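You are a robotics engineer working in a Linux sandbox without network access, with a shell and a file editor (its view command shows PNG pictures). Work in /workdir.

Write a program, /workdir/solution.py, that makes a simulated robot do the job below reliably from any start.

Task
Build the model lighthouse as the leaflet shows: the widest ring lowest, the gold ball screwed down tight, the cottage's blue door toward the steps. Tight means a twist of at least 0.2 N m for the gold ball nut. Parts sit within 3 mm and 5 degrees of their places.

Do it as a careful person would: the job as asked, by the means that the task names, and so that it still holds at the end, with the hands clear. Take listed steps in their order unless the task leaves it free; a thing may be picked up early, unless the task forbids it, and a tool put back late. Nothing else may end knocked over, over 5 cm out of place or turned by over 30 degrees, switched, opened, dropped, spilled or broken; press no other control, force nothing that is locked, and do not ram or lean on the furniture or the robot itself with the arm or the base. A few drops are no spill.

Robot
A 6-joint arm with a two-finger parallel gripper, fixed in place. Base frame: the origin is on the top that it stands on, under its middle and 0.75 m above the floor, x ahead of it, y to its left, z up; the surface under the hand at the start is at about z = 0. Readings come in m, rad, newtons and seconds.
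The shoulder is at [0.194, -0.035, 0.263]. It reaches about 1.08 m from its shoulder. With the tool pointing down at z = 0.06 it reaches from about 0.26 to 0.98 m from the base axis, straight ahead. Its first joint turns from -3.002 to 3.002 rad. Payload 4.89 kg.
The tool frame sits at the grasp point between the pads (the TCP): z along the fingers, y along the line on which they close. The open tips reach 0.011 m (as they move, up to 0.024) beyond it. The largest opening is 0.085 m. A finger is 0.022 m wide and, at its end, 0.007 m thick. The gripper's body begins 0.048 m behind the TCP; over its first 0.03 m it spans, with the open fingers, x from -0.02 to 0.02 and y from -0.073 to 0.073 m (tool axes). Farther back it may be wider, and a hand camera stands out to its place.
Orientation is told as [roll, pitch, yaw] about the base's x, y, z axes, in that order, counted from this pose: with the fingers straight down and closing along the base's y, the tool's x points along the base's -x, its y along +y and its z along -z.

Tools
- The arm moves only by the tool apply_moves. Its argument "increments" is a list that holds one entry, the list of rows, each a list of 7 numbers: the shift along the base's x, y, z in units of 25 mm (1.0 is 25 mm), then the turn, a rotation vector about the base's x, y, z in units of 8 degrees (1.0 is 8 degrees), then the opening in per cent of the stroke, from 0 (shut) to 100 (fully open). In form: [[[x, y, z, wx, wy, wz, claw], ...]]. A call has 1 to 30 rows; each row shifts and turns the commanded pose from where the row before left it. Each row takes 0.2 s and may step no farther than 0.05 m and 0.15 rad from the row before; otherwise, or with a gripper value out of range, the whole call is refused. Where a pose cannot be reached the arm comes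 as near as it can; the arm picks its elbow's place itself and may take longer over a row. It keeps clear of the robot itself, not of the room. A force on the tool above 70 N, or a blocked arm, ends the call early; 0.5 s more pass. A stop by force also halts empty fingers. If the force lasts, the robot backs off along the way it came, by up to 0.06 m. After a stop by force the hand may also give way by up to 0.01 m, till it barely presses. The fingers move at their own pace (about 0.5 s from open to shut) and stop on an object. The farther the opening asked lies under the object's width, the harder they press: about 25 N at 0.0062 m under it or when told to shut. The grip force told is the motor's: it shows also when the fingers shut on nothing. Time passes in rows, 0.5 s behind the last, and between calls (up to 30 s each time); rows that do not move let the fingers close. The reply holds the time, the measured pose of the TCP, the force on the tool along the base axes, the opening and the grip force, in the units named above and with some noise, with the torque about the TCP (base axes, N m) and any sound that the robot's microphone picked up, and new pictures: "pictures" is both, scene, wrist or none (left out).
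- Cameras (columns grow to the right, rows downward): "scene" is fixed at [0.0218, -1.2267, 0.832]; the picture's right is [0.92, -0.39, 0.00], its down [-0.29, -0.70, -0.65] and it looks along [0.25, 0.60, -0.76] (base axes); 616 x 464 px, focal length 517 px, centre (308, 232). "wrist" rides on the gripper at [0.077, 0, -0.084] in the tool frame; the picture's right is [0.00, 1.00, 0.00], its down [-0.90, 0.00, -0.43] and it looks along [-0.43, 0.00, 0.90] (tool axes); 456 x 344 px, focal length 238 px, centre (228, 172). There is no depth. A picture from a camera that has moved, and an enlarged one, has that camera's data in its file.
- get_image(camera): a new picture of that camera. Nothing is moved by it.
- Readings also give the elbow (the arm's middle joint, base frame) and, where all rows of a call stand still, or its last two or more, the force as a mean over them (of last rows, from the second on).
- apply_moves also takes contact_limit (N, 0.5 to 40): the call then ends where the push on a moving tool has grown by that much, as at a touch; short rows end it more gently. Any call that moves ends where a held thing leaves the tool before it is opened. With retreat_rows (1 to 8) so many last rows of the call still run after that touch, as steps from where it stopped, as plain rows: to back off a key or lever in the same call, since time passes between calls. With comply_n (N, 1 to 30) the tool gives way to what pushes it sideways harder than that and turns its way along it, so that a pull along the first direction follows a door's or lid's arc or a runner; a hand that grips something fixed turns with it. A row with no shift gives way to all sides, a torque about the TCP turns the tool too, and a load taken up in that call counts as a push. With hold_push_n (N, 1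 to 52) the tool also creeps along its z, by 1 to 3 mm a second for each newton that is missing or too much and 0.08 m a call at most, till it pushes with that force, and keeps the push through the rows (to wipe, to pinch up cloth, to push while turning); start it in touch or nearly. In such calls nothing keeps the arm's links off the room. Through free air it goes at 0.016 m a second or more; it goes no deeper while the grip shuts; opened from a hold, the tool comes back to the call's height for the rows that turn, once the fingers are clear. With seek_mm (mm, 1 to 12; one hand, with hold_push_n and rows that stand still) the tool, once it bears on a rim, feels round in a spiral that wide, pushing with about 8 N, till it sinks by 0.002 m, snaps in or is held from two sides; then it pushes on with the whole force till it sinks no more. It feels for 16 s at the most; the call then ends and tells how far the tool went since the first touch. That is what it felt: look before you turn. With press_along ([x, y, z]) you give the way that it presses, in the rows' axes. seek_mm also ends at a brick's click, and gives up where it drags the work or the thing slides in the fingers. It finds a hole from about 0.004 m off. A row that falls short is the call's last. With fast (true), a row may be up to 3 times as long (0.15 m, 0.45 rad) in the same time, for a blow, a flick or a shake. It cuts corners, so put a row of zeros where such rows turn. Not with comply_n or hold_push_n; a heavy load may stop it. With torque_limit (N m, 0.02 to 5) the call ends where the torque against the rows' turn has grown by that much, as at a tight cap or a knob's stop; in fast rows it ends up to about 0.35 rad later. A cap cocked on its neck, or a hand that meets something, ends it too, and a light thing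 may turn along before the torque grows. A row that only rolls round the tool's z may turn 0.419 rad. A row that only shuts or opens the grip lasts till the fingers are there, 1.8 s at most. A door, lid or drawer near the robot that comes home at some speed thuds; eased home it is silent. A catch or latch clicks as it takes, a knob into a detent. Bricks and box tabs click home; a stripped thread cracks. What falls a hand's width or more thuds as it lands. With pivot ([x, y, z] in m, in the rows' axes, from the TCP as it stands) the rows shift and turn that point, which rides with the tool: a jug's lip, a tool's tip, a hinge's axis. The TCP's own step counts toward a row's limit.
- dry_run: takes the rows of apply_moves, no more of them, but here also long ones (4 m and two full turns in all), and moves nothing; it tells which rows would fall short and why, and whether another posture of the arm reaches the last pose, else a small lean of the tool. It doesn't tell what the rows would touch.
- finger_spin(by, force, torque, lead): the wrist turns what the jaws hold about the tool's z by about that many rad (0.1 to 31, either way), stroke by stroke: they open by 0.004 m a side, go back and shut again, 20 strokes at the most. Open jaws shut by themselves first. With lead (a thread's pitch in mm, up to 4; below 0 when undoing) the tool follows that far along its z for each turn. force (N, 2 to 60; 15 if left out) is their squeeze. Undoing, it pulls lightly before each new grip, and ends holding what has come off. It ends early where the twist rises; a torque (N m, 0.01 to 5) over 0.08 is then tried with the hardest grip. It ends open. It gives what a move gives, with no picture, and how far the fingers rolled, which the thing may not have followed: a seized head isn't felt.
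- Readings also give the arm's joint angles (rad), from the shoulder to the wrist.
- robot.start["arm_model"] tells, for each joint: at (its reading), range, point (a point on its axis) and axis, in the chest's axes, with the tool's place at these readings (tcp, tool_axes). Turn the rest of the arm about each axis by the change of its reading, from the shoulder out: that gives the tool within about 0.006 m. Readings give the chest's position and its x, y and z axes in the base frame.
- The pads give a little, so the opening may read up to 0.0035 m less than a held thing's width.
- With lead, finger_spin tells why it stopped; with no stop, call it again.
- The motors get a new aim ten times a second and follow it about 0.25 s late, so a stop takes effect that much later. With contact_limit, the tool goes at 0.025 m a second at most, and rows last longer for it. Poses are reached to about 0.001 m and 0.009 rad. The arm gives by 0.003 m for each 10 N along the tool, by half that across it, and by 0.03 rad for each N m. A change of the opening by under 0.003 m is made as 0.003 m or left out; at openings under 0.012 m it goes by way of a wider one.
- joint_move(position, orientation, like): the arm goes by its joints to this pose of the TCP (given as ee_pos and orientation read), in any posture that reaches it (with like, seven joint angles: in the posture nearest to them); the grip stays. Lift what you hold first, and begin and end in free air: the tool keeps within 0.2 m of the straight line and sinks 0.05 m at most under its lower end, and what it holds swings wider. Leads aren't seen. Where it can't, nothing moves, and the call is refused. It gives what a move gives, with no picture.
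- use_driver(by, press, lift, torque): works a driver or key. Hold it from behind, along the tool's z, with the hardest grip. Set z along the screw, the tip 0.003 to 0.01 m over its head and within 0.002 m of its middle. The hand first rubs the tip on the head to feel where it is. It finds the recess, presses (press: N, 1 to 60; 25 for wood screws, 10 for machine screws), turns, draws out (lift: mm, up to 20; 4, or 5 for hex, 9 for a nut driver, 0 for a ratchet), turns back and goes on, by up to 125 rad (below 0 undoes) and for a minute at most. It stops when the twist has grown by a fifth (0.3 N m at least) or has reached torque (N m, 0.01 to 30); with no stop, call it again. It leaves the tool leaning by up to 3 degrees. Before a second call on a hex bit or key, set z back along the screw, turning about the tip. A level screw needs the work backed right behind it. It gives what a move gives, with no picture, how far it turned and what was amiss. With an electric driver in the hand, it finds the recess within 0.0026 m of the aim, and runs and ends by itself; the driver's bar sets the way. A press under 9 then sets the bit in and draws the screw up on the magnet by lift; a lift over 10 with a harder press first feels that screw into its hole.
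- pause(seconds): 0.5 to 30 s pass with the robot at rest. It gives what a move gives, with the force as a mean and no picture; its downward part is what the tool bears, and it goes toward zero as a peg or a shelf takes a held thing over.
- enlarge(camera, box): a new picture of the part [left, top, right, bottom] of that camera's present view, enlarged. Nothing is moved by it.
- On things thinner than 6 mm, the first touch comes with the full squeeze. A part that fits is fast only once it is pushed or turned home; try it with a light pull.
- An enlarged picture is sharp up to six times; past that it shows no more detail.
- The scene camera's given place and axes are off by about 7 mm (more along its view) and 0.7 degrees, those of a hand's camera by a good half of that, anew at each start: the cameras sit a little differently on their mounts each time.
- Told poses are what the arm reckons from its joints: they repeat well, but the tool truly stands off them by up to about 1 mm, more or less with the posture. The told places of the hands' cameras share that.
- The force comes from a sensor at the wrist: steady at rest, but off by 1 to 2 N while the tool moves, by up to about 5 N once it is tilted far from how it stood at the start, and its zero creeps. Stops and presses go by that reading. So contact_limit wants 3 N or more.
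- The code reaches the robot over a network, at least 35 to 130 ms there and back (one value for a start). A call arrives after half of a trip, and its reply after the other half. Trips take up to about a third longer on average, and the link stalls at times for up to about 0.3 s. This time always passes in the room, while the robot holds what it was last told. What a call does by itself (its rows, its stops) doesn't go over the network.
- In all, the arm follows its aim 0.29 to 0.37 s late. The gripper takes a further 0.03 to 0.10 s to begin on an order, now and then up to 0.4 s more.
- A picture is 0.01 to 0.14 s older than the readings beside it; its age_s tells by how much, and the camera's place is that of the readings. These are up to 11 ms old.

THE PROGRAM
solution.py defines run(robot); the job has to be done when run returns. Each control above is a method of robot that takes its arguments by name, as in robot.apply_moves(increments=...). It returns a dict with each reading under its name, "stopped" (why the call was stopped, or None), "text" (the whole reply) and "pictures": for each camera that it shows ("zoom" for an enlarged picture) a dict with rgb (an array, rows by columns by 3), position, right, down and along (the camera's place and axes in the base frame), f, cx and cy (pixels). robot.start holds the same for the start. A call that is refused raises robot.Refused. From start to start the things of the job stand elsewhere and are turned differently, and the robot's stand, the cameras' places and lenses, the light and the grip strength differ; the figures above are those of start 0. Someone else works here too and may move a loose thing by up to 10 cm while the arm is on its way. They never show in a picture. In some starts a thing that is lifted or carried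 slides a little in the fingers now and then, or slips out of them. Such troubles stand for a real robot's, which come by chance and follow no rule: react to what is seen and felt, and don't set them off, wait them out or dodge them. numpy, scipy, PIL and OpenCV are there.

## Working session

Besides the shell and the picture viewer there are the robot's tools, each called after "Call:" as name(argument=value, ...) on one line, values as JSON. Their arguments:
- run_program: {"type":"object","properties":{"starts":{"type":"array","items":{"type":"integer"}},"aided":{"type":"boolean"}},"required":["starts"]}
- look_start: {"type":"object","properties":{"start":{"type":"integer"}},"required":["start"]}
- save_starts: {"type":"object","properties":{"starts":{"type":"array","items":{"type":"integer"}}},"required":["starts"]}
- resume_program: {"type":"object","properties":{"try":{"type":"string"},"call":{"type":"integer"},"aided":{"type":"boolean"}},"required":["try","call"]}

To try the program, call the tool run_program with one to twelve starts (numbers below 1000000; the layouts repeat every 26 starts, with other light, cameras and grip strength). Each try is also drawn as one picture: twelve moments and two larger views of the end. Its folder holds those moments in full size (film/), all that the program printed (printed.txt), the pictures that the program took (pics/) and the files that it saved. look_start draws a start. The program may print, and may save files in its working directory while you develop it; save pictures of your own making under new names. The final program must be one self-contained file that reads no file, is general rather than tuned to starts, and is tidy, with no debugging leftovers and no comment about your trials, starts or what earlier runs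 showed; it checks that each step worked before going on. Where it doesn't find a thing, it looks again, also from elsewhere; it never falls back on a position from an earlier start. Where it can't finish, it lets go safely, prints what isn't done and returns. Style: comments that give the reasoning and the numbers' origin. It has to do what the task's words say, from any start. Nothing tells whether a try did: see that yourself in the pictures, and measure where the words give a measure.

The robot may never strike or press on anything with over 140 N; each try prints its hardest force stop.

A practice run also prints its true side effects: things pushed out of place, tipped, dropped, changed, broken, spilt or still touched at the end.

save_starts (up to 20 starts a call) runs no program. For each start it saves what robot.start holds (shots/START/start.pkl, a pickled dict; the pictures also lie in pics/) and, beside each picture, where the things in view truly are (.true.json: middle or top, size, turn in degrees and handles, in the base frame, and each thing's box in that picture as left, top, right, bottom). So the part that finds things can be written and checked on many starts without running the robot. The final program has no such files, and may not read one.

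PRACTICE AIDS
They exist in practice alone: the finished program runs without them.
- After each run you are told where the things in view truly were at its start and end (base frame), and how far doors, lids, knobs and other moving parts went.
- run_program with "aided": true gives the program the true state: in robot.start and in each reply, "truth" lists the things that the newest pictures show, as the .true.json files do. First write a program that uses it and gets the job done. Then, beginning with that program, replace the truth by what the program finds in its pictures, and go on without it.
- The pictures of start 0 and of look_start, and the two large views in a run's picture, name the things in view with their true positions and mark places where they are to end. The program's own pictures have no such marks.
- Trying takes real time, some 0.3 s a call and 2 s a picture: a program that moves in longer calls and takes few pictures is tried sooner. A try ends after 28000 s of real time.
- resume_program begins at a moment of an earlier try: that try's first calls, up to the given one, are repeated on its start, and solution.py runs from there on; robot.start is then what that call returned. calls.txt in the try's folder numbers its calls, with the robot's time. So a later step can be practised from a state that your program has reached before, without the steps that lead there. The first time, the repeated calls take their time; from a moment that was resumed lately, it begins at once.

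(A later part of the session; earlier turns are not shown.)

```bash
cd /workdir && cat src/g_plan.py src/h_search.py src/h_sweep.py src/h_tell.py
```

```text
# ----------------------------------------------------------------------------
# Choosing a grip that suits both the place where a part lies and where it goes
# ----------------------------------------------------------------------------

LIFT = 0.045        # over the tallest part (33 mm) and a board
OVERHEAD = 0.03     # a part is carried in this far above what guides it
BACK_OFF = 0.05
# Poses are good to about 1 mm, so a grip should have that much room. Failing that the fingers may
# seem to graze something by as much, as they only get there slowly and stop at a touch.
ROOMY, GRAZING = 0.9 * MM, -MM


def entry_of(kind):
    """How far above its seat a part first meets what guides it: the plinth, the walls or the rod."""
    return {COTTAGE: 7 * MM, COTTAGE_ROOF: 6 * MM}.get(kind, ROD_TOP * MM - kind.seat[2, 3])


def sliding_from(kind):
    """Below this height over its seat a part has nothing more to catch on, being past the rod's
    shoulder, 14 mm under its end. The wide glass is not guided by the rod."""
    return 0 if kind is GLASS else entry_of(kind) - 17 * MM


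def leeway_of(kind):
    """A part that seems to stand less than this above its seat is down.

    It is half the height at which it can be caught on the plinth, the walls or the rod's end.
    What is well down the rod falls the rest of the way."""
    return {COTTAGE: 3, COTTAGE_ROOF: 3, NUT: 2}.get(kind, 7) * MM


def discomfort(joints):
    """Prefers a bent elbow, and a wrist that is neither folded nor near the end of its roll."""
    elbow, twist, roll = joints[..., 2], joints[..., 4], np.abs(joints[..., 5])
    return (3 * np.maximum(0.6 - elbow, 0) + 0.3 * np.abs(twist - np.pi / 2)
            + 0.15 * roll + 1.5 * np.maximum(roll - 2.4, 0))


class Stance:
    """A tool pose at which the fingers shut or open, and the opening that there is room for."""

    def __init__(self, cost, tool=None, opening=None):
        self.cost, self.tool, self.opening = cost, tool, opening


def best_stance(world, tools, width, rise, hulls, needed, limit=np.inf, leaving=False):
    """The best of these tool poses, each with the upright way of height `rise` above it and the `needed` room."""
    best = Stance(limit)
    tools = tools[tools[:, 2, 2] < 0.1]
    above = tools.copy()
    above[:, 2, 3] += rise
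    joints, joints_above = joints_for(tools), joints_for(above)
    usable = world.allows(tools) & world.allows(above) & (np.abs(joints - joints_above).max(1) < 1.5)
    backed = tools @ pose(None, -BACK_OFF * leaving * UP)
    usable &= joints_for(backed)[:, 2] > 0
    tools, backed, costs = tools[usable], backed[usable], np.maximum(discomfort(joints), discomfort(joints_above))[usable]
    if not len(tools) or costs.min() >= limit:
        return best

    def tightness(room):
        """Up to 4 mm, more room is better."""
        return np.where(room < needed, np.inf, 0.12 * np.maximum(4 - room / MM, 0) ** 2)

    least = costs + tightness(world.rough_room(tools, width, hulls))
    for k in np.argsort(least):
        if least[k] >= best.cost:
            break
        way = [shifted(tools[k], h * UP) for h in np.r_[0, np.arange(15 * MM, rise, 0.04), rise]] + [backed[k]] * leaving
        shut = world.room(tools[k], width, hulls)
        for play, price in ((6 * MM, 0), (2.5 * MM, 0.8)):
            room = shut
            for tool in way:
                if costs[k] + price + tightness(room) < best.cost:
                    room = min(room, world.room(tool, width + 2 * play, hulls))
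            if costs[k] + price + tightness(room) < best.cost:
                best = Stance(costs[k] + price + float(tightness(room)), tools[k], width + 2 * play)
    return best


def plan_move(world, kind, goals, rise, grips, needed, skew):
    """The best (grip, stance for taking) by which the part can go to one of the goals, or None.

    With `skew` the hand stands turned by that much about the upright, and twists the part square as it shuts."""
    hulls, where = world.hulls(without=[kind]), world.loose[kind]
    sources = turned_about(where, middle_of(kind, where), skew * UP) @ kind.alike
    best, lowest = None, 9.0        # dearer than this, a move is too doubtful to try
    for grip in grips:
        if grip.flaw >= lowest:
            break
        # The fingers close nearly level, so that neither has to get under the part.
        takes, puts = (tools[np.abs(tools[:, 2, 1]) < slope] for tools, slope in
                       ((sources @ grip.tool, 0.55), (goals @ grip.tool, 0.1)))
        width = grip.width + 4 * PAD_HALF_WIDTH * abs(np.sin(skew))
        take = best_stance(world, takes, width, LIFT, hulls, needed, lowest - grip.flaw)
        if take.tool is not None and take.opening <= STROKE:
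            put = best_stance(world, puts, grip.width, rise, hulls, needed, lowest - grip.flaw - take.cost, True)
            if put.tool is not None:
                best, lowest = (grip, take), grip.flaw + take.cost + put.cost
    return best


def free_spots(world, kind, near):
    """Up to four bare places in easy reach, on the table or a board; roomy and near ones first."""
    spots = np.array([SHOULDER * [1, 1, 0] + r * level(a) for r in np.arange(0.42, 0.78, 0.02)
                      for a in np.arange(-np.pi, np.pi, 0.04)])
    usable, room = world.beyond_border(spots) < -0.04, np.full(len(spots), 0.14)
    for where in world.boards:
        outside = beyond_board(where, spots)
        spots[outside < 0, 2] = BOARD_TOP
        usable &= np.abs(outside) > kind.shape.radius + 0.01
    for hull in world.hulls(without=[BOARD, kind]):
        room = np.minimum(room, hull.distance(spots + 4 * MM * UP))
    usable &= room > kind.shape.radius + 0.03
    out = []
    for k in np.argsort(np.linalg.norm(spots - near, axis=1) - 6 * room):
        if usable[k] and all(np.linalg.norm(spots[k] - other) > 0.1 for other in out):
            out.append(spots[k])
    return out[:4]


def resting_poses(kind, rest, spot):
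    """All the ways in which the part can lie on that side at the spot."""
    spins = ALL_ROUND[:1] if kind.round and abs(rest[2]) > 0.99 else ALL_ROUND[::2]
    return np.array([kind.resting(spin[:3, :3] @ swing(rest, -UP), spot, spot[2]) @ alike
                     for spin in spins for alike in kind.alike])


# ----------------------------------------------------------------------------
# Finding a part's pose from its rough place
# ----------------------------------------------------------------------------

class EdgeMap:
    """How plain an edge is, by place and direction, at a grain of `cell` metres near the point."""

    DIRECTIONS = 8

    def __init__(self, view, point, cell):
        self.view = view
        shrink = min(1.0, 1 / (cell * view.scale(point)))
        size = np.maximum(np.round(view.size * shrink).astype(int), 8)
        self.shrink = size / view.size
        small = cv2.GaussianBlur(cv2.resize(view.tone, tuple(size), interpolation=cv2.INTER_AREA), (0, 0), 0.6)
        gx, gy = cv2.Sobel(small, -1, 1, 0, scale=1 / 8), cv2.Sobel(small, -1, 0, 1, scale=1 / 8)
        xx, xy, yy = (gx * gx).sum(2), (gx * gy).sum(2), (gy * gy).sum(2)
        planes = []
        for a in np.arange(self.DIRECTIONS) * np.pi / self.DIRECTIONS:
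            c, s = np.cos(a), np.sin(a)
            across = np.sqrt(np.abs(c * c * xx + 2 * c * s * xy + s * s * yy))
            along = np.sqrt(np.abs(s * s * xx - 2 * c * s * xy + c * c * yy))
            strength = np.clip((across - 1.7 * along - 1.5) / 8, 0, 1).astype(np.float32)
            planes.append(np.pad(cv2.GaussianBlur(strength, (0, 0), 0.8), 1))
        self.planes = np.array(planes)

    def scores(self, shape, where, offsets, most=90):
        """The sum of the edge strength under the shape's edges for each offset, and their count."""
        view = self.view
        local, tangent = shape.edges(apply(inverse(where), view.eye[:3, 3]), most)
        points = apply(where, local)
        seen = view.frames(view.project(points)) & ~view.blocked(points)
        points, tangent = points[seen], tangent[seen] @ where[:3, :3].T
        pixels, middle = view.project(points), apply(where, shape.middle)
        along = view.project(points + MM * tangent) - pixels
        plane = np.round(np.arctan2(along[:, 0], -along[:, 1]) / np.pi * self.DIRECTIONS).astype(int)
        moved = pixels[:, None] + (view.project(middle + offsets) - view.project(middle))
        cells = np.clip((moved + 0.5) * self.shrink + 1, 0, np.array(self.planes.shape[:0:-1]) - 1).astype(int)
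        return self.planes[plane[:, None] % self.DIRECTIONS, cells[..., 1], cells[..., 0]].sum(0), len(points)


def slide(shape, where, maps, span, step, lifts):
    """The best (score, pose) among level shifts of up to `span`, at each of these heights."""
    steps = np.arange(-round(span / step), round(span / step) + 1) * step
    offsets = np.array(box(steps, steps, lifts))
    sums, counts = zip(*[edges.scores(shape, where, offsets) for edges in maps])
    scores = sum(sums) / max(sum(counts), 30)
    return scores.max(), shifted(where, offsets[scores.argmax()])


TIPS = [turn(tilt * level(a)) for tilt, count in ((11 * DEG, 6), (21 * DEG, 10), (30 * DEG, 14))
        for a in np.arange(count) * 2 * np.pi / count]


def rough_poses(kind, spot, views, span, floors):
    """Likely (score, pose) of the part near the spot, the best first.

    It lies on one of its sides, on one of the floors; over a board's edge it tips by up to 30 degrees."""
    maps = [EdgeMap(view, spot, 1.5 * MM) for view in views]
    level_ones = []
    for rest in kind.rests:
        spins = 1 if kind.round and abs(rest[2]) > 0.99 else 24 if kind.round else 36
        for a in np.arange(spins) * 2 * np.pi / spins:
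            where = kind.resting(turn(a * UP) @ swing(rest, -UP), spot)
            level_ones.append(slide(kind.shape, where, maps, span, 1.5 * MM, floors))
    level_ones.sort(key=lambda found: -found[0])
    out = list(level_ones)
    # Tipped, a part matches its level picture poorly, so the upright pose is always tried.
    upright = [found for found in level_ones if found[1][2, 2] > 0.99]
    for _, where in distinct(kind, level_ones[:1] + upright, 2):
        for tip in TIPS:
            tipped = kind.resting(tip @ where[:3, :3], apply(where, kind.shape.middle), min(floors))
            out.append(slide(kind.shape, tipped, maps, 9 * MM, 1.5 * MM, (0, 3 * MM)))
    return sorted(out, key=lambda found: -found[0])


def look_alike(kind, a, b, apart):
    """Whether two poses of a part are near enough for a fit to go from one to the other."""
    middle = kind.shape.middle
    axes = (2,) if kind.round else (0, 2)
    # Turned end for end, the cottage, its roof, the lens and the glass have the same edges.
    same = [(a[:3, k] @ b[:3, k]) for k in axes]
    same = [abs(c) if k == 0 or kind in (LENS, GLASS, COTTAGE) else c for c, k in zip(same, axes)]
    return np.linalg.norm(apply(a, middle) - apply(b, middle)) < 3 * MM and min(same) > np.cos(apart)


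def distinct(kind, candidates, count, apart=9 * DEG):
    out = []
    for candidate in candidates:
        if len(out) < count and not any(look_alike(kind, candidate[1], other[1], apart) for other in out):
            out.append(candidate)
    return out


def levelled(kind, where, floors):
    """The nearest pose in which the part lies flat on one of its sides, or None if it is tipped."""
    down = -where[2, :3]
    if kind.round:
        rests = kind.rests @ turn(heading(down) * UP).T
    else:
        rests = np.vstack([kind.rests @ alike[:3, :3].T for alike in kind.alike])
    rest = rests[np.argmax(rests @ down)]
    if angle(rest, down) > (20 if kind is NUT and rest[2] < -0.99 else 6) * DEG:
        return None
    rot = swing(where[:3, :3] @ rest, -UP) @ where[:3, :3]
    middle = apply(where, kind.shape.middle)
    return min((kind.resting(rot, middle, floor) for floor in floors),
               key=lambda flat: abs(apply(flat, kind.shape.middle)[2] - middle[2]))


def polish(kind, where, views, reach, floors, finest=0.15 * MM):
    """Fit freely; then take the level pose instead if it explains the pictures about as well."""
    found = fit(kind.shape, where, views, reach, finest=finest)
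    flat = levelled(kind, found.pose, floors)
    if flat is not None:
        flat = fit(kind.shape, flat, views, max(1.5 * MM, 3 * finest), FLAT, finest)
        flat.score += 0.04
        found = best_fit([found, flat])
    lowest = apply(found.pose, kind.shape.outer)[:, 2].min()
    if not min(floors) - 3 * MM < lowest < max(floors) + 4 * MM:
        found.score *= 0.6
    return found


def find_pose(kind, spot, views, span, floors, tries=5, finest=0.15 * MM):
    candidates = rough_poses(kind, spot, views, span, floors)
    upright = [candidate for candidate in candidates if candidate[1][2, 2] > 0.99]
    return best_fit(polish(kind, where, views, 3 * MM, floors, finest)
                    for _, where in distinct(kind, upright[:1] + candidates, tries))


AXES = [np.sin(tilt) * level(a) + np.cos(tilt) * UP for tilt in np.arange(13) * 15 * DEG
        for a in np.linspace(0, 2 * np.pi, max(1, round(24 * np.sin(tilt))), endpoint=False)]


def find_collar(where, views, floors):
    """The nut's attitude shows only by its small collar, so every axis is tried at a fine grain.

    Its round outline fits any attitude fairly well. So the length of edge that a pose explains
    is counted, not its share, less the 0.3 of it that a pose explains by chance."""
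    middle, cell = middle_of(NUT, where), 0.7 * MM
    maps = [EdgeMap(view, middle, cell) for view in views]
    offsets = cell * np.array(box(range(-6, 7), range(-6, 7), (0,)))
    candidates = []
    for rot in (swing(UP, axis) for axis in AXES):
        start = pose(rot, middle - rot @ NUT.shape.middle)
        # At this grain the views do not agree on the place, so each is matched by itself.
        matches = [edges.scores(NUT.shape, start, offsets, most=None) for edges in maps]
        candidates.append((sum(sums.max() - 0.3 * count for sums, count in matches),
                           shifted(start, np.mean([offsets[sums.argmax()] for sums, _ in matches], axis=0))))
    chosen = distinct(NUT, candidates[:1] + sorted(candidates, key=lambda found: -found[0]), 12, 20 * DEG)
    return max((polish(NUT, start, views, 3 * MM, floors) for _, start in [(0, where)] + chosen),
               key=lambda one: one.count * (one.score - 0.3))


def squared_up(kind, where):
    """A round part's pose with its y axis level, so that one of its grips closes level."""
    if not kind.round:
        return where
    z = where[:3, 2]
    y = unit(np.cross(UP, z if abs(z[2]) < 0.9995 else where[:3, 3] - SHOULDER))
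    y = unit(y - (y @ z) * z)
    return pose(np.c_[np.cross(y, z), y, z], where[:3, 3])


# ----------------------------------------------------------------------------
# Finding the large things (rock, boards, leaflet) anywhere on the table
# ----------------------------------------------------------------------------

def paleness(rgb):
    """Blue over red: about 0.25 on the table, 0.45 on a board, and 0.7 to 1 on grey and white."""
    return np.minimum(rgb[..., 2] / np.maximum(rgb[..., 0], 40), 0.75)


def wood_paleness(rgb):
    pale = paleness(rgb)
    return np.where((pale < 0.65) & (rgb[..., 1] > 0.55 * rgb[..., 0]), pale, np.nan)


def printed_paper(rgb):
    """1 where a bright pale sheet bears print. The wall has no print, and the floor is darker."""
    grey = rgb.mean(2)
    paper = (paleness(rgb) > 0.65) & (grey > 0.75 * np.percentile(rgb[..., 0], 90))
    ink = cv2.morphologyEx(grey, cv2.MORPH_BLACKHAT, np.ones((9, 9), np.uint8)) > 0.25 * grey
    sheet = cv2.morphologyEx(paper.astype(np.uint8), cv2.MORPH_CLOSE, np.ones((15, 15), np.uint8))
    return sheet * np.minimum(cv2.blur((ink * sheet).astype(np.float32), (41, 41)) / 0.05, 1)


def rim_pairs(corners, width):
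    """Pairs of points, one just inside and one just outside, round an anticlockwise outline (mm)."""
    pairs = []
    for a, b in loop(np.array(corners) * MM):
        out = unit(np.cross(b - a, UP))
        pairs += [(point - width * out, point + width * out) for point in line_points(a, b, 0.025)]
    return np.array(pairs)


def leaflet_pairs():
    """Along its foot and up both sides, and from its face to the table in front."""
    rise = np.array([191, 0, 266]) / 266
    face = [(z * rise + y * EY, -18 * EX + y * EY) for y in np.linspace(-190, 190, 12) for z in (20, 80)]
    sides = [(z * rise + s * 190 * EY, z * rise + s * 232 * EY) for s in (-1, 1) for z in range(20, 180, 20)]
    return np.array(face + sides) * MM


class Landmark:
    """A large thing, known by how much more of some `measure` it shows than what lies round it."""

    def __init__(self, kind, pairs, measure, contrast, least_edges):
        self.kind, self.pairs, self.measure = kind, pairs, measure
        self.contrast, self.least_edges = contrast, least_edges

    def find(self, views, centre, count):
        """The poses of up to `count` of it. A true one shows 0.7 or more of the full contrast."""
        fits = [self.refit(where, views) for score, where in itertools.islice(self.sweep(views, centre), 3)
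                if score > 0.62]
        if count == 1:
            fits.sort(key=lambda one: -one.score)
        return [one.pose for one in fits if one.score > self.least_edges][:count]

    def sweep(self, views, centre, half=0.65, cell=6 * MM):
        """Try its outline at every place and turn. Yields the best poses, each well apart from the others."""
        margin = int(np.linalg.norm(self.pairs[..., :2], axis=-1).max() / cell) + 2
        count = 2 * int(half / cell) + 1
        steps = (np.arange(count + 2 * margin) - margin - count // 2) * cell
        grid = np.stack(np.broadcast_arrays(centre[0] + steps[:, None], centre[1] + steps, 0), -1)
        images = [self.measure(view.rgb).astype(np.float32) / self.contrast for view in views]

        @functools.lru_cache(None)
        def layer(height):
            total, number = 0, 0
            for view, image in zip(views, images):
                pixels = view.project(grid + height * UP).astype(np.float32)
                value = cv2.remap(image, pixels, None, cv2.INTER_LINEAR)
                seen = view.shows(pixels) & ~np.isnan(value)
                total, number = total + np.where(seen, value, 0), number + seen
            return (np.where(number > 0, total, np.nan) / np.maximum(number, 1)).astype(np.float32)

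        def under(point):
            i, j = np.round(point[:2] / cell).astype(int) + margin
            return layer(round(point[2], 2))[i:i + count, j:j + count]

        turns = np.arange(0, 360 // len(self.kind.alike), 4) * DEG
        scores = np.array([sum(np.nan_to_num(np.clip(under(inner) - under(outer), -1, 1))
                               for inner, outer in self.pairs @ turn(a * UP).T) for a in turns]) / len(self.pairs)
        while scores.max() > 0.2:
            k, i, j = np.unravel_index(scores.argmax(), scores.shape)
            yield float(scores.max()), pose(turn(turns[k] * UP), grid[i + margin, j + margin])
            apart = np.abs(wrap((turns - turns[k]) * len(self.kind.alike))) > 45 * DEG
            scores[~apart, max(i - 10, 0):i + 11, max(j - 10, 0):j + 11] = 0

    def refit(self, where, views):
        """Fit its edges, starting from a few poses round this rough one."""
        middle = apply(where, self.kind.shape.middle)
        starts = [turned_about(where, middle, a * DEG * UP) for a in (0, -4, 4, -9, 9)]
        starts += [shifted(where, 0.018 * side * where[:3, 1]) for side in (-1, 1)]
        return best_fit(fit(self.kind.shape, start, views, 9 * MM, ON_TABLE, 1.5 * MM) for start in starts)


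ROCK_SIGN = Landmark(ROCK, rim_pairs(ROCK_BODY.corners[ROCK_BODY.corners[:, 2] == 0] / MM + 10 * UP, 12 * MM),
                     paleness, 0.35, 0.3)
BOARD_SIGN = Landmark(BOARD, rim_pairs([(-130, -90, 8), (130, -90, 8), (130, 90, 8), (-130, 90, 8)], 10 * MM),
                      wood_paleness, 0.12, 0.0)
LEAFLET_SIGN = Landmark(LEAFLET, leaflet_pairs(), printed_paper, 0.8, 0.3)


# ----------------------------------------------------------------------------
# Noticing the small parts, and telling which is which
# ----------------------------------------------------------------------------

# The ranges of green over red, blue over red, and red against the wood round it. They are taken
# with the rock as neutral grey, and leave room for glare and shade.
COLOURS = {"white": ((0.83, 1.2), (0.68, 1.4), (0.55, 9)), "red": ((0, 0.52), (0, 0.5), (0.35, 9)),
           "brick": ((0.45, 0.67), (0, 0.48), (0.4, 9)), "dark": ((0.8, 1.4), (0.6, 1.9), (0, 0.5)),
           "yellow": ((0.72, 0.9), (0, 0.3), (0.4, 9)), "gold": ((0.58, 0.745), (0, 0.3), (0.35, 9)),
           "glass": ((0.78, 1.1), (0.5, 1.1), (0.4, 1.1)), "wood": ((0.6, 0.88), (0, 0.68), (0.55, 9))}


def grey_of(rock, views):
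    """The colour of the rock's top, relative to its red: the camera's colour cast."""
    points = apply(rock, np.array(box(np.linspace(10, 60, 6), np.linspace(-45, 25, 8), (ROCK_TOP,))) * MM)
    colour = np.median(np.vstack([view.colours(view.project(points)) for view in views]), axis=0)
    return colour / colour[0]


def has_colour(name, colours, view, grey):
    r, g, b = np.moveaxis(colours / grey, -1, 0) + 1
    measures = (g / r, b / r, r / np.median(view.rgb[::4, ::4, 0]))
    return np.all([(low <= value) & (value <= high) for value, (low, high) in zip(measures, COLOURS[name])], axis=0)


def around(spot, radii):
    return np.array([spot + r * level(a) for r in radii for a in np.arange(0, 2 * np.pi, 0.004 / r)])


def busy_map(view, grid, cell, grey):
    """For each point of a level grid: the plain edges there as a tensor (xx, xy, yy), and whether
    it is white or red, which is all that shows in the middle of a large ring."""
    pixels = view.project(grid)
    top = view.tones(pixels, max(0.6 * cell * view.scale(grid.mean((0, 1))), 0.5))
    gx, gy = cv2.Sobel(top, -1, 1, 0, scale=1 / 8), cv2.Sobel(top, -1, 0, 1, scale=1 / 8)
    tensor = np.stack([(gx * gx).sum(2), (gx * gy).sum(2), (gy * gy).sum(2)], -1)
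    power = tensor[..., 0] + tensor[..., 2] + 1e-6
    tensor *= (np.clip((np.sqrt(power) - 5) / 6, 0, 1) / power)[..., None]
    plain = [has_colour(name, view.colours(pixels), view, grey) for name in ("white", "red")]
    return np.dstack([tensor, plain[0] | plain[1]]) * view.shows(pixels)[..., None]


def unexplained_spots(view, world, grey):
    """Yields places where edges run in more than one direction and no known thing accounts for them.

    The world is asked anew each time, so a part that has been told is not reported twice."""
    cell, count, eye = 1.5 * MM, 480, view.eye[:3, 3]
    steps = (np.arange(count) - count // 2) * cell
    grid = (view.on_level(view.centre * [1, 0.65], BOARD_TOP + MM)
            + np.stack(np.broadcast_arrays(steps[:, None], steps, 0), -1))
    busy = busy_map(view, grid, cell, grey)
    coarse = grid[1::3, 1::3].reshape(-1, 3)

    def fine(mask):
        return np.kron(mask.reshape(count // 3, -1), np.ones((3, 3), bool))

    def hidden(points, hulls):
        return np.any([hull.grown(5 * MM).cuts(points, eye) for hull in hulls], axis=0)

    # Passed over: what is far off or seen at a slant, the boards' rims, and the rock but for its flat top.
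    rock = [hull.at(world.rock) for hull in ROCK_HULLS]
    on_rock = hidden(coarse, rock[:1])
    busy[..., 3] *= ~fine(on_rock)
    ignored = on_rock & (rock[0].distance(view.on_level(view.project(coarse), ROCK_TOP * MM) - 0.02 * UP) > -0.019)
    ignored |= hidden(coarse, rock[1:]) | (world.beyond_border(coarse) > 0.13) | (unit(eye - coarse)[:, 2] < 0.6)
    for where in world.boards:
        ignored |= np.abs(beyond_board(where, coarse)) < 5 * MM
    while True:
        free = ~fine(ignored | hidden(coarse, world.hulls(without=[BOARD, ROCK])))
        xx, xy, yy, plain = np.moveaxis(cv2.GaussianBlur(busy * free[..., None], (0, 0), 0.013 / cell), -1, 0)
        # Parts come to 0.12 or more; shadows, glare and wood figure seldom to 0.08.
        notable = free * ((xx + yy) / 2 - np.hypot((xx - yy) / 2, xy) + 0.15 * plain)
        if notable.max() < 0.085:
            return
        peak = grid.reshape(-1, 3)[notable.argmax()]
        ignored |= np.linalg.norm(coarse - peak, axis=1) < 0.022
        spot, ring = view.on_level(view.project(peak), 0.02), around(peak, [0.045])
        ring = ring[~hidden(ring, world.hulls(without=[BOARD])) & view.shows(view.project(ring))]
        on_table = len(ring) < 20 or has_colour("wood", view.colours(view.project(ring)), view, grey).mean() > 0.35
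        if on_table and view.shows(view.project(around(spot, [0.033]))).mean() > 0.85:
            yield spot


def covered(view, spots):
    """At which of these spots the search for unexplained ones would have noticed a part."""
    rim = np.array([0.042 * level(a) for a in np.arange(8) * np.pi / 4])
    return (view.shows(view.project(spots[:, None] + rim)).all(1) & ~view.blocked(spots)
            & (unit(view.eye[:3, 3] - spots)[:, 2] > 0.68))


def colour_of(kind, where, view):
    points = kind.shape.skin[::3]
    points = apply(where, points[~kind.shape.hides(points, apply(inverse(where), view.eye[:3, 3]))])
    return np.median(view.colours(view.project(points)), axis=0)


def identify(kinds, spot, view, floors, grey):
    """Yields each (kind, fit) whose shape and colour can explain an enlarged picture of the spot."""
    near = view.colours(view.project(around(spot, np.arange(4, 30, 4) * MM)))
    for kind in kinds:
        if has_colour(kind.colour, near, view, grey).mean() > 0.04:
            one = find_pose(kind, spot, [view], 21 * MM, floors, tries=8 if kind in (LENS, GLASS) else 3, finest=0.3 * MM)
            if one.seen > 0.5 and has_colour(kind.colour, colour_of(kind, one.pose, view), view, grey):
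                yield kind, one
```

```bash
cd /workdir && cat src/i_eyes.py src/j_scout.py src/x_note.py src/y_dev.py src/y_hook.py; cat bl.py
```

```text
# ----------------------------------------------------------------------------
# Getting about, and taking pictures with the hand's camera
# ----------------------------------------------------------------------------

def from_above(directions):
    return 2.5 * np.arccos(directions[:, 2])


def from_the_side(earlier, elevation=42 * DEG, azimuth=None):
    """Prefers slanting views, from that azimuth if given, and 50 degrees or more from the earlier ones."""
    def cost(directions):
        out = 4 * np.abs(np.arcsin(directions[:, 2]) - elevation)
        if azimuth is not None:
            out += 3 * np.abs(wrap(np.arctan2(directions[:, 1], directions[:, 0]) - azimuth))
        for other in earlier:
            out += 6 * np.maximum(50 * DEG - np.arccos(np.clip(directions @ other, -1, 1)), 0)
        return out
    return cost


def along(direction):
    return lambda directions: -3 * directions @ direction


# Where in the picture a thing may be put: clear of the fingers, which fill its lower corners.
ANYWHERE = unit([(0, -0.42, 1), (-0.6, -0.35, 1), (0.6, -0.35, 1), (0, -0.15, 1), (-0.3, -0.4, 1), (0.3, -0.4, 1)])
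CENTRAL = unit([(0, -0.25, 1), (-0.25, -0.25, 1), (0.25, -0.25, 1)])


class Eyes:
    def __init__(self, arm, world):
        self.arm, self.world, self.mount = arm, world, Mount()
        lens = arm.robot.start["pictures"]["wrist"]
        self.f, self.half = lens["f"], np.array([lens["cx"], lens["cy"]])

    def travel(self, goal):
        path = self.world.route(self.arm.aim, goal, self.arm.opening)
        stopped = "there is no clear way" if path is None else self.arm.follow(path)
        if stopped:
            self.world.failed.append(goal)
            raise Blocked(f"the arm did not arrive ({stopped})")

    def screens(self, tool, subjects):
        """All that may hide the subjects. Things are shrunk a little, as the subject may touch them."""
        out = [hull.at(tool).grown(0.7 * MM) for hull in hand(self.arm.opening).hulls[:-2]]
        out += [hull.grown(-MM) for hull in self.world.hulls(without=[BOARD, LEAFLET, *subjects])]
        if self.world.held and self.world.held[0] not in subjects:
            kind, inside = self.world.held
            out.append(kind.shape.hull.at(tool @ inside).grown(2 * MM))
        return out

    def whole(self, subjects=()):
        picture = self.arm.robot.get_image(camera="wrist")["pictures"]["wrist"]
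        return View(picture, self.mount, self.screens(self.arm.tool, subjects))

    def zoom(self, point, size, subjects):
        """An enlarged picture that takes in `size` metres round the point."""
        eye = self.arm.tool @ pose(CAMERA_AXES, CAMERA_AT) @ self.mount.pose()
        local = apply(inverse(eye), point)
        depth = max(local[2], 0.03)
        share = np.clip(0.5 * size * self.f * np.linalg.norm(local) / depth ** 2 / self.half[1], 1 / 6, 1)
        half = share * self.half
        middle = np.clip(self.half + self.f * local[:2] / depth, half, 2 * self.half - half)
        reply = self.arm.robot.enlarge(camera="wrist", box=[float(v) for v in np.r_[middle - half, middle + half]])
        return View(reply["pictures"]["zoom"], self.mount, self.screens(self.arm.tool, subjects))

    def best_stand(self, point, distance, size, subjects, prefer, rots, bearings):
        """The tool pose that puts the camera at that distance from the point, with a clear view of it."""
        now = self.arm.aim
        if rots is None:
            azimuths = heading(np.cross(now[:3, 1], UP)) + np.arange(12) * 30 * DEG
            rots = [pointing(a, lean * DEG) for a in azimuths for lean in (-20, 0, 20, 35, 50)]
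        tools = np.array([pose(rot, point - rot @ (CAMERA_AT + far * CAMERA_AXES @ bearing))
                          for rot in rots for bearing in bearings for far in (distance, 1.3 * distance)])
        eyes = tools[:, :3, 3] + tools[:, :3, :3] @ CAMERA_AT
        joints = joints_for(tools)
        cost = (prefer(unit(eyes - point)) + 0.5 * discomfort(joints) + np.tile([0, 0.7], len(tools) // 2)
                + 0.3 * np.abs(joints - joints_for(now)).max(1))
        cost[~self.world.allows(tools)] = np.inf
        hulls = self.world.hulls() + [STRAYS]
        probes = point + 0.3 * size * np.array([0 * UP, EX, -EX, EY, -EY])
        chosen = []
        for k in np.argsort(cost):
            if not cost[k] < min(chosen, default=[np.inf])[0]:
                break
            if self.world.room(tools[k], self.arm.opening, hulls, True) > 15 * MM:
                hidden = np.any([hull.cuts(probes, eyes[k]) for hull in self.screens(tools[k], subjects)], axis=0)
                chosen.append((cost[k] + 4 * hidden.mean(), k))
        if not chosen:
            raise Blocked("there is no place to look from")
        return tools[min(chosen)[1]]

    def stand_for(self, point, distance, size, subjects, prefer, rots=None, bearings=ANYWHERE):
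        for _ in range(2):
            with contextlib.suppress(Blocked):      # a pose that fails is on record, so the next one differs
                return self.travel(self.best_stand(point, distance, size, subjects, prefer, rots, bearings))
        self.travel(self.best_stand(point, 1.3 * distance, size, subjects, prefer, None, ANYWHERE))

    def look(self, point, size, subjects, prefer, distance=0.18, rots=None):
        self.stand_for(point, distance, size, subjects, prefer, rots)
        return self.zoom(point, size, subjects)



# ----------------------------------------------------------------------------
# Keeping the world's record true
# ----------------------------------------------------------------------------

class Scout:
    # High places to look from: how far beyond the table's middle, seen from the robot, and facing where
    # (degrees). On this line the air is free. The second round is for when the first has missed something.
    ROUNDS = [[(-0.2, 90), (0.08, 90), (0.08, -90), (-0.2, -90)],
              [(-0.25, -45), (-0.25, 45), (-0.06, 130), (-0.06, 0), (0.12, 0), (-0.06, -130)]]

    def __init__(self, eyes):
        self.eyes, self.arm, self.world = eyes, eyes.arm, eyes.world
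        scene = View(self.arm.robot.start["pictures"]["scene"], Mount())
        self.middle = scene.on_level(scene.centre, 0)       # the fixed camera is aimed at the work
        self.grey = None            # the camera's colour cast
        self.last_seen = {}         # kind -> spot
        self.evidence = {}          # kind -> the score that put it on record
        self.ruled_out = []         # (kind, spot) that a closer look has not borne out

    def survey(self):
        """Find the rock, the two boards and the leaflet, first from high up and then more exactly."""
        world, views = self.world, []
        for stations in self.ROUNDS:
            views += self.overview(stations)
            rock, leaflet = (sign.find(views, self.middle, 1) for sign in (ROCK_SIGN, LEAFLET_SIGN))
            boards = BOARD_SIGN.find(views, self.middle, 2)
            if rock and leaflet and len(boards) == 2:
                break
        if not (rock and leaflet):
            raise Mishap("the rock or the leaflet is not to be seen")
        world.rock, world.leaflet, world.boards = rock[0], leaflet[0], boards
        world.draw_border()
        self.calibrate()
        world.leaflet = LEAFLET_SIGN.refit(world.leaflet, views).pose
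        world.boards = [BOARD_SIGN.refit(where, views).pose for where in boards]
        world.draw_border()

    def overview(self, stations):
        out, views = unit((self.middle - SHOULDER) * [1, 1, 0]), []
        for beyond, facing in stations:
            rot = pointing(heading(out) + facing * DEG)
            with contextlib.suppress(Blocked):
                tool = pose(rot, self.middle + beyond * out + 0.5 * UP - rot @ CAMERA_AT)
                self.eyes.travel(self.world.raised(tool, 0.4))
                views.append(self.eyes.whole([ROCK, *self.world.built]))
        return views

    def look_at_rock(self, shape, size, distance, turned, lean):
        """A picture of that piece of the rock, with the hand turned and leaning by about so many degrees."""
        rock = self.world.rock
        rots = [pointing(heading(rock[:3, 3] - SHOULDER) + (turned + a) * DEG, (lean + b) * DEG)
                for a in (0, -20, 20, -45, 45) for b in (0, -10, 10)]
        prefer = from_the_side([], (60 - lean) * DEG)
        return self.eyes.look(apply(rock, shape.middle), size, [ROCK], prefer, distance, rots)

    def calibrate(self):
        """Find the rock exactly, and how the hand's camera truly sits.

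        The two can be told apart as the hand is turned all round, and looks from afar and from close by."""
        world, eyes = self.world, self.eyes
        whole, close = [], []
        for turned, lean in ((-120, 0), (0, -15), (120, 15)):
            whole.append(self.look_at_rock(ROCK_BASE, 0.24, 0.36, turned, lean))
            close.append(eyes.zoom(apply(world.rock, PLINTH_ALONE.middle), 0.08, [ROCK]))
        world.rock = fit(ROCK.shape, world.rock, whole, 12 * MM, ON_TABLE, 0.8 * MM, eyes.mount).pose
        close += [self.look_at_rock(shape, 0.075, 0.16, turned, lean) for shape, turned, lean in (
            (PLINTH_ALONE, 100, 10), (ROD_END, 60, 30), (PLINTH_ALONE, -20, 0), (ROD_END, -60, 30))]
        found = fit(ROCK_MARKS, world.rock, close, 2.5 * MM, ON_TABLE, mount=eyes.mount)
        note("calibrated", found.score, mm(eyes.mount.error), mm(found.pose[:3, 3]), heading(found.pose[:3, 0]) / DEG)
        if found.score < 0.3:
            raise Mishap("the rock's plinth and rod are not where they seemed to be")
        world.rock, self.grey = found.pose, grey_of(found.pose, whole)

    def glance(self):
        """Take a wide picture, and put on record the parts in it that are not yet. Returns the view."""
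        world, view = self.world, self.eyes.whole()
        for spot in unexplained_spots(view, world, self.grey):
            kinds = [kind for kind in world.missing if not any(
                kind is other and np.linalg.norm(spot - there) < 0.02 for other, there in self.ruled_out)]
            if not kinds:
                continue
            close = self.eyes.zoom(spot, 0.11, PARTS)
            # Little evidence will do for a first record, as a closer look follows.
            fits = {kind: one for kind, one in identify(kinds, spot, close, world.floors(spot), self.grey)
                    if one.score > 0.7 * kind.sure}
            news = [kind for kind in fits if kind not in world.loose or fits[kind].score > self.score_to_move(kind, spot)]
            note("  spot", mm(spot[:2]), [(str(k), round(one.score, 2), k in news) for k, one in fits.items()])
            if news:
                kind = max(news, key=lambda kind: fits[kind].score)
                world.loose[kind], self.evidence[kind] = fits[kind].pose, fits[kind].score
            else:
                self.ruled_out += [(kind, spot) for kind in kinds if kind not in fits]
        return view

    def score_to_move(self, kind, spot):
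        """To move a record takes nearly the evidence that it was made on, and all of that
        to move it farther than someone else would move the part (10 cm)."""
        near = np.linalg.norm(self.world.loose[kind][:3, 3] - spot) < 0.14
        return max(kind.sure, self.evidence[kind] * (0.8 if near else 1))

    def search(self, wanted):
        """Look over the table, the likeliest places first, until the wanted parts are on record."""
        world = self.world
        steps = np.arange(-0.9, 0.9, 0.025)
        cells = apply(world.rock, box(steps, steps, (0.03,)))
        cells = cells[(world.beyond_border(cells) < 0.1) & (STAND.distance(cells) > 0.02)
                      & (LEAFLET_BODY.hull().at(world.leaflet).distance(cells) > 0)]
        likely = [self.last_seen[kind] for kind in wanted if kind in self.last_seen]
        likely = likely or [where[:3, 3] for where in world.boards or [world.rock]]
        far = np.linalg.norm(cells[:, None, :2] - np.array(likely)[:, :2], axis=2).min(1)
        neighbours = np.linalg.norm(cells[:, None] - cells, axis=2) < 0.13
        for distance, prefer in ((0.3, from_above), (0.24, from_the_side([], 60 * DEG))):
            chance = np.exp(-far / 0.06)
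            while chance.any():
                if all(kind in world.loose for kind in wanted):
                    return
                best = (neighbours @ chance * (chance > 0)).argmax()
                with contextlib.suppress(Blocked):
                    self.eyes.stand_for(cells[best], distance, 0.15, [], prefer, bearings=CENTRAL)
                    view = self.glance()
                    chance[covered(view, cells)] = 0
                chance[np.linalg.norm(cells - cells[best], axis=1) < 0.04] = 0
                note("  scan", mm(cells[best][:2]), int((chance > 0).sum()), len(world.loose))
            self.ruled_out = []
        missing = [str(kind) for kind in wanted if kind not in world.loose]
        if missing:
            raise Lost("not to be found: " + ", ".join(missing))

    def inspect(self, kind):
        """Find a loose part's pose exactly, from above and from the side. Returns the fit and its views."""
        world, eyes = self.world, self.eyes
        size = 2 * kind.shape.radius + 0.03
        for _ in range(6):
            if kind not in world.loose:
                self.search([kind])
            spot = middle_of(kind, world.loose[kind])
            eyes.stand_for(spot, 0.19, size, [kind], from_above, bearings=CENTRAL)
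            self.glance()
            if np.linalg.norm(middle_of(kind, world.loose[kind]) - spot) > 0.012:
                continue
            views = [eyes.zoom(spot, size, [kind])]
            for azimuth in self.telling_sides(kind, world.loose[kind]):
                earlier = [direction_of(view, spot) for view in views]
                views.append(eyes.look(spot, size, [kind], from_the_side(earlier, azimuth=azimuth)))
            found = best_fit([find_pose(kind, spot, views, 15 * MM, world.floors(spot), 8 if kind in (LENS, GLASS) else 5),
                              polish(kind, world.loose[kind], views, 3 * MM, world.floors(spot))])
            if kind is NUT:
                found = find_collar(found.pose, views, world.floors(spot))
            note("inspect", kind, found.score, mm(middle_of(kind, found.pose)), "tilt", angle(found.pose[:3, 2], UP) / DEG, mm(found.shifts[0]))
            if max(found.score, self.evidence[kind]) > kind.sure + 0.1:
                self.last_seen[kind] = spot
            # Straight lines are common in a room, so the side of a lying part is the easiest to match by chance.
            if found.score > kind.sure + 0.07 * (abs(found.pose[2, 2]) < 0.5 and kind in RINGS):
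                world.loose[kind] = door_first(found.pose, views) if kind is COTTAGE else squared_up(kind, found.pose)
                self.evidence[kind] = found.score
                return found, views
            self.ruled_out.append((kind, spot))
            del world.loose[kind]
        raise Lost(f"the {kind} cannot be made out")

    @staticmethod
    def telling_sides(kind, where):
        """The azimuths of the slanting views (None: any). The cottage's door is on one of its long sides."""
        if kind is COTTAGE:
            return [heading(side * where[:3, 1]) for side in (-1, 1)]
        return [None] * (2 if kind is NUT else 1)

    def sight(self, kind, rot):
        """Look at what will guide the part, from each side and with the hand turned as it will be.

        That puts the rock on record as the arm reckons it there, and small errors of the camera's
        seat cancel against those in the held part's pose. Tells whether the guide was found."""
        guide, shape, size = {COTTAGE: (ROCK, PLINTH_ALONE, 0.08), COTTAGE_ROOF: (COTTAGE, COTTAGE.shape, 0.09)}.get(
            kind, (ROCK, ROD_END, 0.06))
        where = self.world.seat(guide)
        point = apply(where, shape.middle)
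        views = [self.eyes.look(point, size, [guide], along(side * rot[:, 1]), 0.16, [rot]) for side in (-1, 1)]
        for reach in (4 * MM, 12 * MM):
            found = fit(shape, where, views, reach, np.array([reach, reach, MM, 1e-4, 1e-4, 3 * DEG]))
            note("  sight", found.score, found.seen, mm(apply(found.pose, shape.middle) - point), gap(found.pose, where)[1] / DEG, mm(found.shifts[0]))
            if found.score > 0.4:
                self.world.rock = found.pose @ inverse(guide.seat)
                self.world.rock[2, 3] = 0
                return True
        return False

    def find_rock_again(self):
        """Look for the rock from high up, near its old place as well as anywhere else, and then from all round."""
        world = self.world
        views = self.overview(self.ROUNDS[0])
        starts = [ROCK_SIGN.refit(world.rock, views).pose, *ROCK_SIGN.find(views, self.middle, 1)]
        world.rock = best_fit(fit(ROCK.shape, start, views, 5 * MM, ON_TABLE, MM) for start in starts).pose
        views = [self.look_at_rock(ROCK_BASE, 0.24, 0.36, turned, 0) for turned in (-120, 0, 120)]
        world.rock = fit(ROCK.shape, world.rock, views, 12 * MM, ON_TABLE, 0.8 * MM).pose
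        note("rock again", mm(world.rock[:3, 3]), heading(world.rock[:3, 0]) / DEG)

    def sits(self, kind):
        """Whether the part is on its seat, by two pictures from the side. If it is not, it goes on record as it lies."""
        world, seat = self.world, self.world.seat(kind)
        spot, size, views = middle_of(kind, seat), 2 * kind.shape.radius + 0.035, []
        world.loose[kind] = seat
        for azimuth in (heading(-seat[:3, 1]) if kind is COTTAGE else None, None):
            earlier = [direction_of(view, spot) for view in views]
            # The gallery's railing can be seen through.
            views.append(self.eyes.look(spot, size, [kind, GALLERY], from_the_side(earlier, 35 * DEG, azimuth)))
        del world.loose[kind]
        maps = [EdgeMap(view, spot, MM) for view in views]
        drawn = slide(kind.shape, seat, maps, 12 * MM, MM, (0,))[1]
        starts = [seat] + [shifted(drawn, up * MM * UP) for up in (-2, 0, 2, 5, 8)]
        found = best_fit(fit(kind.shape, start, views, 2.5 * MM) for start in starts)
        if found.score < kind.sure:
            found = best_fit([found, find_pose(kind, spot, views, 18 * MM, world.floors(spot))])
        where = door_first(found.pose, views) if kind is COTTAGE else found.pose
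        off, turned = middle_of(kind, where) - spot, min(gap(where @ alike, seat)[1] for alike in kind.alike)
        note("  seated", found.score, found.seen, mm(off), angle(where[:3, 2], UP) / DEG, turned / DEG)
        if found.score < 0.7 * kind.sure:
            return False
        # Every part is centred by its guide once it is down, and one that has caught stands high or askew.
        # So height and lean tell; sideways the light rock may have been drawn along. A ball shows no lean.
        upright = kind is NUT or (tilt_of(kind, where) < 4 * DEG and turned < 12 * DEG)
        if upright and abs(off[2]) < 3 * MM and np.linalg.norm(off[:2]) < 12 * MM:
            world.rock = shifted(world.rock, off * [1, 1, 0])
            return True
        world.loose[kind], self.evidence[kind] = where, found.score
        return False


def door_first(where, views):
    """The cottage's pose, turned so that its door is at the foot of its -y side.

    Its walls look the same four ways round. Blue less red over their sum is about 0.75 on the door,
    and under 0 on white. Where no door shows, it is on a side that was not seen, and upright if anything."""
    patch = np.array(box(np.linspace(-2.5, 2.5, 4), (-19,), np.linspace(4, 12, 5))) * MM
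    middle = COTTAGE.shape.middle

    def likelihood(way):
        points = apply(way, patch)
        seen = [view.colours(view.project(points)).mean(0) for view in views
                if direction_of(view, points[0]) @ -way[:3, 1] > 0.3 and not view.blocked(points).any()]
        note("    door", round(way[2, 2]), [round(float((b - r) / (b + r)), 2) for r, _, b in seen])
        return max([(blue - red) / (blue + red) for red, _, blue in seen], default=0.3) + 0.05 * way[2, 2]

    return max((where @ turned_about(np.eye(4), middle, np.pi * axis) for axis in (0 * UP, EX, EY, UP)), key=likelihood)


def note(*words):
    with open("notes.txt", "a") as f:
        print(*[round(w, 2) if isinstance(w, float) else w for w in words], file=f)


def mm(v):
    return np.round(np.asarray(v) * 1e3, 1).tolist()


def describe(plan):
    g = plan[0]
    return "lean %d tip %s flaw %.2f cost %.2f open %.0f" % (round(np.arctan2(-g.tool[2, 0], -g.tool[2, 2]) / DEG), mm(apply(g.tool, [0, 0, fingertip(g.width)])), g.flaw, plan[1].cost, (plan[1].opening - g.width) / MM)


# ---- development hooks (not part of the final program) ----
import pickle, traceback, sys
NAMES={'widest white tower ring':RINGS[0],'wide red tower ring':RINGS[1],'middle white tower ring':RINGS[2],'narrow red tower ring':RINGS[3],'narrowest white tower ring':RINGS[4],'gallery':GALLERY,'yellow lens':LENS,'lantern glass':GLASS,'round red roof':ROUND_ROOF,'white cottage':COTTAGE,'cottage roof':COTTAGE_ROOF,'gold ball nut':NUT}
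LOG=[]; CALLS=[]; TRUTH={}; JOB=[]
class Spy:
    def __init__(s,robot):
        s.r=robot; s.start=robot.start; s.Refused=robot.Refused; s.n=0; s.see(robot.start)
    def see(s,r):
        for t in r.get('truth') or []:
            o=TRUTH.get(t['name']); k=NAMES.get(t['name'])
            if o and np.linalg.norm(np.subtract(o['centre'],t['centre']))>0.003 and not(k and JOB and (k in JOB[0].world.built or (JOB[0].world.held and JOB[0].world.held[0] is k))):
                note('   #%d TRUTH moved'%s.n,t['name'],o['centre'],'->',t['centre'],'yaw',o.get('yaw'),t.get('yaw'),'tilt',t.get('tilt'))
            TRUTH[t['name']]=t
    def __getattr__(s,name):
        def call(**kw):
            r=getattr(s.r,name)(**kw); s.see(r); s.n+=1
            CALLS.append((s.n,name,kw,{k:v for k,v in r.items() if k not in('pictures','truth')}))
            if r.get('stopped') and not any(w in r['stopped'] for w in('as much as was asked','sank','twist')): note('   #%d'%s.n,r['stopped'])
            if 'heard' in r['text']: note('   #%d'%s.n,[l for l in r['text'].split('\n') if 'heard' in l])
            for cam,p in (r.get('pictures') or {}).items():
                J=JOB[0]; W=J.world; f=sys._getframe(1); st=[]
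                while f and len(st)<5: st.append(f.f_code.co_name); f=f.f_back
                import cv2
                LOG.append(dict(n=s.n,cam=kw.get('camera'),zoom=cam=='zoom',stack=st,pic={**p,'rgb':cv2.imencode('.jpg',np.asarray(p['rgb']),[cv2.IMWRITE_JPEG_QUALITY,98,cv2.IMWRITE_JPEG_SAMPLING_FACTOR,cv2.IMWRITE_JPEG_SAMPLING_FACTOR_444])[1]},tool=J.arm.tool.copy(),opening=J.arm.opening,mount=J.eyes.mount.error.copy(),truth=r.get('truth'),
                    rock=W.rock,loose={k.name:v.copy() for k,v in W.loose.items()},built=[k.name for k in W.built],held=W.held and (W.held[0].name,W.held[1].copy()),boards=list(W.boards),leaflet=W.leaflet,kind=CUR[0]))
            return r
        return call
CUR=[None]
_insp=Scout.inspect
def insp(self,kind):
    out=_insp(self,kind); t=[TRUTH.get(n) for n,k in NAMES.items() if k is kind][0]
    if t: note('   vs truth',mm(middle_of(kind,self.world.loose[kind])-t['centre']),'tilt',t['tilt'])
    return out
Scout.inspect=insp
_add=Job.add
def add(self,kind):
    CUR[0]=kind.name; note('==',kind,'call',self.robot.n,'t',self.arm.reply['time']); return _add(self,kind)
Job.add=add
_run=run
def run(robot):
    spy=Spy(robot); init=Job.__init__
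    def init2(self,r): JOB[:]=[self]; init(self,r)
    Job.__init__=init2
    try: _run(spy)
    except Exception: print(traceback.format_exc())
    finally:
        Job.__init__=init
        pickle.dump(dict(log=LOG,calls=CALLS,start=robot.start),open('log.pkl','wb')); print('END call',spy.n,'t',JOB[0].arm.reply['time'])

import os
_START=int(os.getcwd().split('start')[-1]) if 'start' in os.getcwd() else -1
if _START in (132,):
    _add2=Job.add; _skipped=[]
    def add2(self,kind):
        if kind in (COTTAGE,COTTAGE_ROOF) and kind not in _skipped:
            _skipped.append(kind); self.world.loose.pop(kind); self.scout.last_seen[kind]=middle_of(kind,self.world.seat(kind)); note('HOOK skip',kind); return
        return _add2(self,kind)
    Job.add=add2
if _START in (135,):
    _sight=Scout.sight; _once=[]
    def sight2(self,kind,rot):
        if kind is RINGS[2] and not _once:
            _once.append(1); note('HOOK rock lost'); self.world.rock=nudged(self.world.rock,np.array([0.015,-0.012,0,0,0,0.1])); return False
        return _sight(self,kind,rot)
    Scout.sight=sight2
if _START in (136,):
    _sd=Job.screw_down; _once=[]
    def sd2(self):
        if not _once:
            _once.append(1); note('HOOK short screwing'); self.arm.spin(by=12,force=20,torque=self.TIGHT,lead=self.PITCH); return
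        return _sd(self)
    Job.screw_down=sd2
exec(open('ut.py').read())
def ba(groups,mount,views_all,use_f=False,zs=0.05*MM,shift=0.6*MM,use_k=False):
    """groups: list of [shape,pose,views]"""
    nG=len(groups); nV=sum(len(g[2]) for g in groups); N=7+6*nG+3*nV
    sigma=np.r_[[4*MM]*3,[0.4*DEG]*3,0.02 if use_f else 1e-7,np.tile([0.02,0.02,zs,1e-4,1e-4,0.5],nG),[shift]*(3*nV)]
    for i,g in enumerate(groups):
        if g[0].round: sigma[7+6*i+5]=1e-4
    guess=[g[1].copy() for g in groups]; sh=np.zeros((nV,3)); fs=0
    for v in views_all: v.f0=getattr(v,'f0',v.f); v.f=v.f0
    for slack in np.array([2,1.4,1,0.6,0.35,0.2,0.2])*MM:
        tr=[];k=0
        for i,g in enumerate(groups):
            for v in g[2]: tr.append((i,k,Trace(v,g[0],shifted(g[1],sh[k]),2.5*slack))); k+=1
        for it in range(3):
            st=np.r_[mount.error,fs,np.concatenate([step_between(a,g[1]) for a,g in zip(guess,groups)]),sh.ravel()]
            H=np.diag(sigma**-2.); b=st/sigma**2; sc=[]
            for i,k,t in tr:
                if len(t.local)<8: continue
                P=shifted(groups[i][1],sh[k]); off,trust=t.misfit(P,slack); bp,bm=t.slopes(P); sc.append(trust.mean())
                px=t.view.project(apply(P,t.local))-t.view.centre
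                R=np.zeros((len(off),N)); R[:,:6]=bm; R[:,6]=(px*t.normal).sum(1)/t.scale; R[:,7+6*i:13+6*i]=bp; o=7+6*nG+3*k; R[:,o:o+3]=bp[:,:3]
                w=trust*min(1,60/len(off))/((slack/2)**2+(0.3/t.scale)**2); H+=R.T@(R*w[:,None]); b+=R.T@(off*w)
            s=-np.linalg.solve(H,b); mount.error=mount.error+s[:6]; fs+=s[6]
            for v in views_all: v.f=v.f0*(1+fs)
            for i,g in enumerate(groups): g[1]=nudged(g[1],s[7+6*i:13+6*i])
            sh+=s[7+6*nG:].reshape(-1,3)
    return fs,sh,np.sqrt(np.diag(np.linalg.inv(H))[:7]),np.mean(sc)
RN={k.name:n for n,k in NAMES.items()}
def groups_of(L,m,rock=True,parts=True):
    G=[]; T={}
    for e in L['log']:
        for t in e['truth'] or []: T.setdefault(t['name'],t)
    def V(e,sub):
        v=view_of(e,subjects=sub); v.mount=m; v.e=e; return v
    if rock:
        cal=[e for e in L['log'] if 'calibrate' in e['stack'] and e['pic']['f']>600][:8]
        R=next(e['rock'] for e in L['log'] if 'search' in e['stack']).copy(); R[2,3]=0
        G.append([ROCK_MARKS,R,[V(e,[ROCK]) for e in cal]])
    if parts:
      for k in PARTS:
        es=[e for e in L['log'] if e['kind']==k.name and e['zoom'] and ('inspect' in e['stack'] and 'glance' not in e['stack'] or e['stack'][1]=='take')]
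        if not es or T[RN[k.name]]['tilt']>1 or k in (NUT,GLASS): continue
        tk=[i for i,e in enumerate(es) if e['stack'][1]=='take']
        es=es[max(tk[0]-2,0):tk[0]+1] if tk else es[-2:]
        P=es[-1]['loose'][k.name]; P=levelled(k,P,(0.008,))
        if P is not None: G.append([k.shape,P,[V(e,[k]) for e in es]])
    return G

def calviews(L,m):
    cal=[e for e in L['log'] if 'calibrate' in e['stack'] and e['kind'] is None]
    vs=[view_of(e,subjects=[ROCK]) for e in cal]
    for v in vs: v.mount=m
    return cal[0]['rock'].copy(),vs[0:6:2],vs[1:6:2]+vs[6:]
LEVEL=np.array([0.02,0.02,1e-5,1e-4,1e-4,0.5])
from PIL import Image
```

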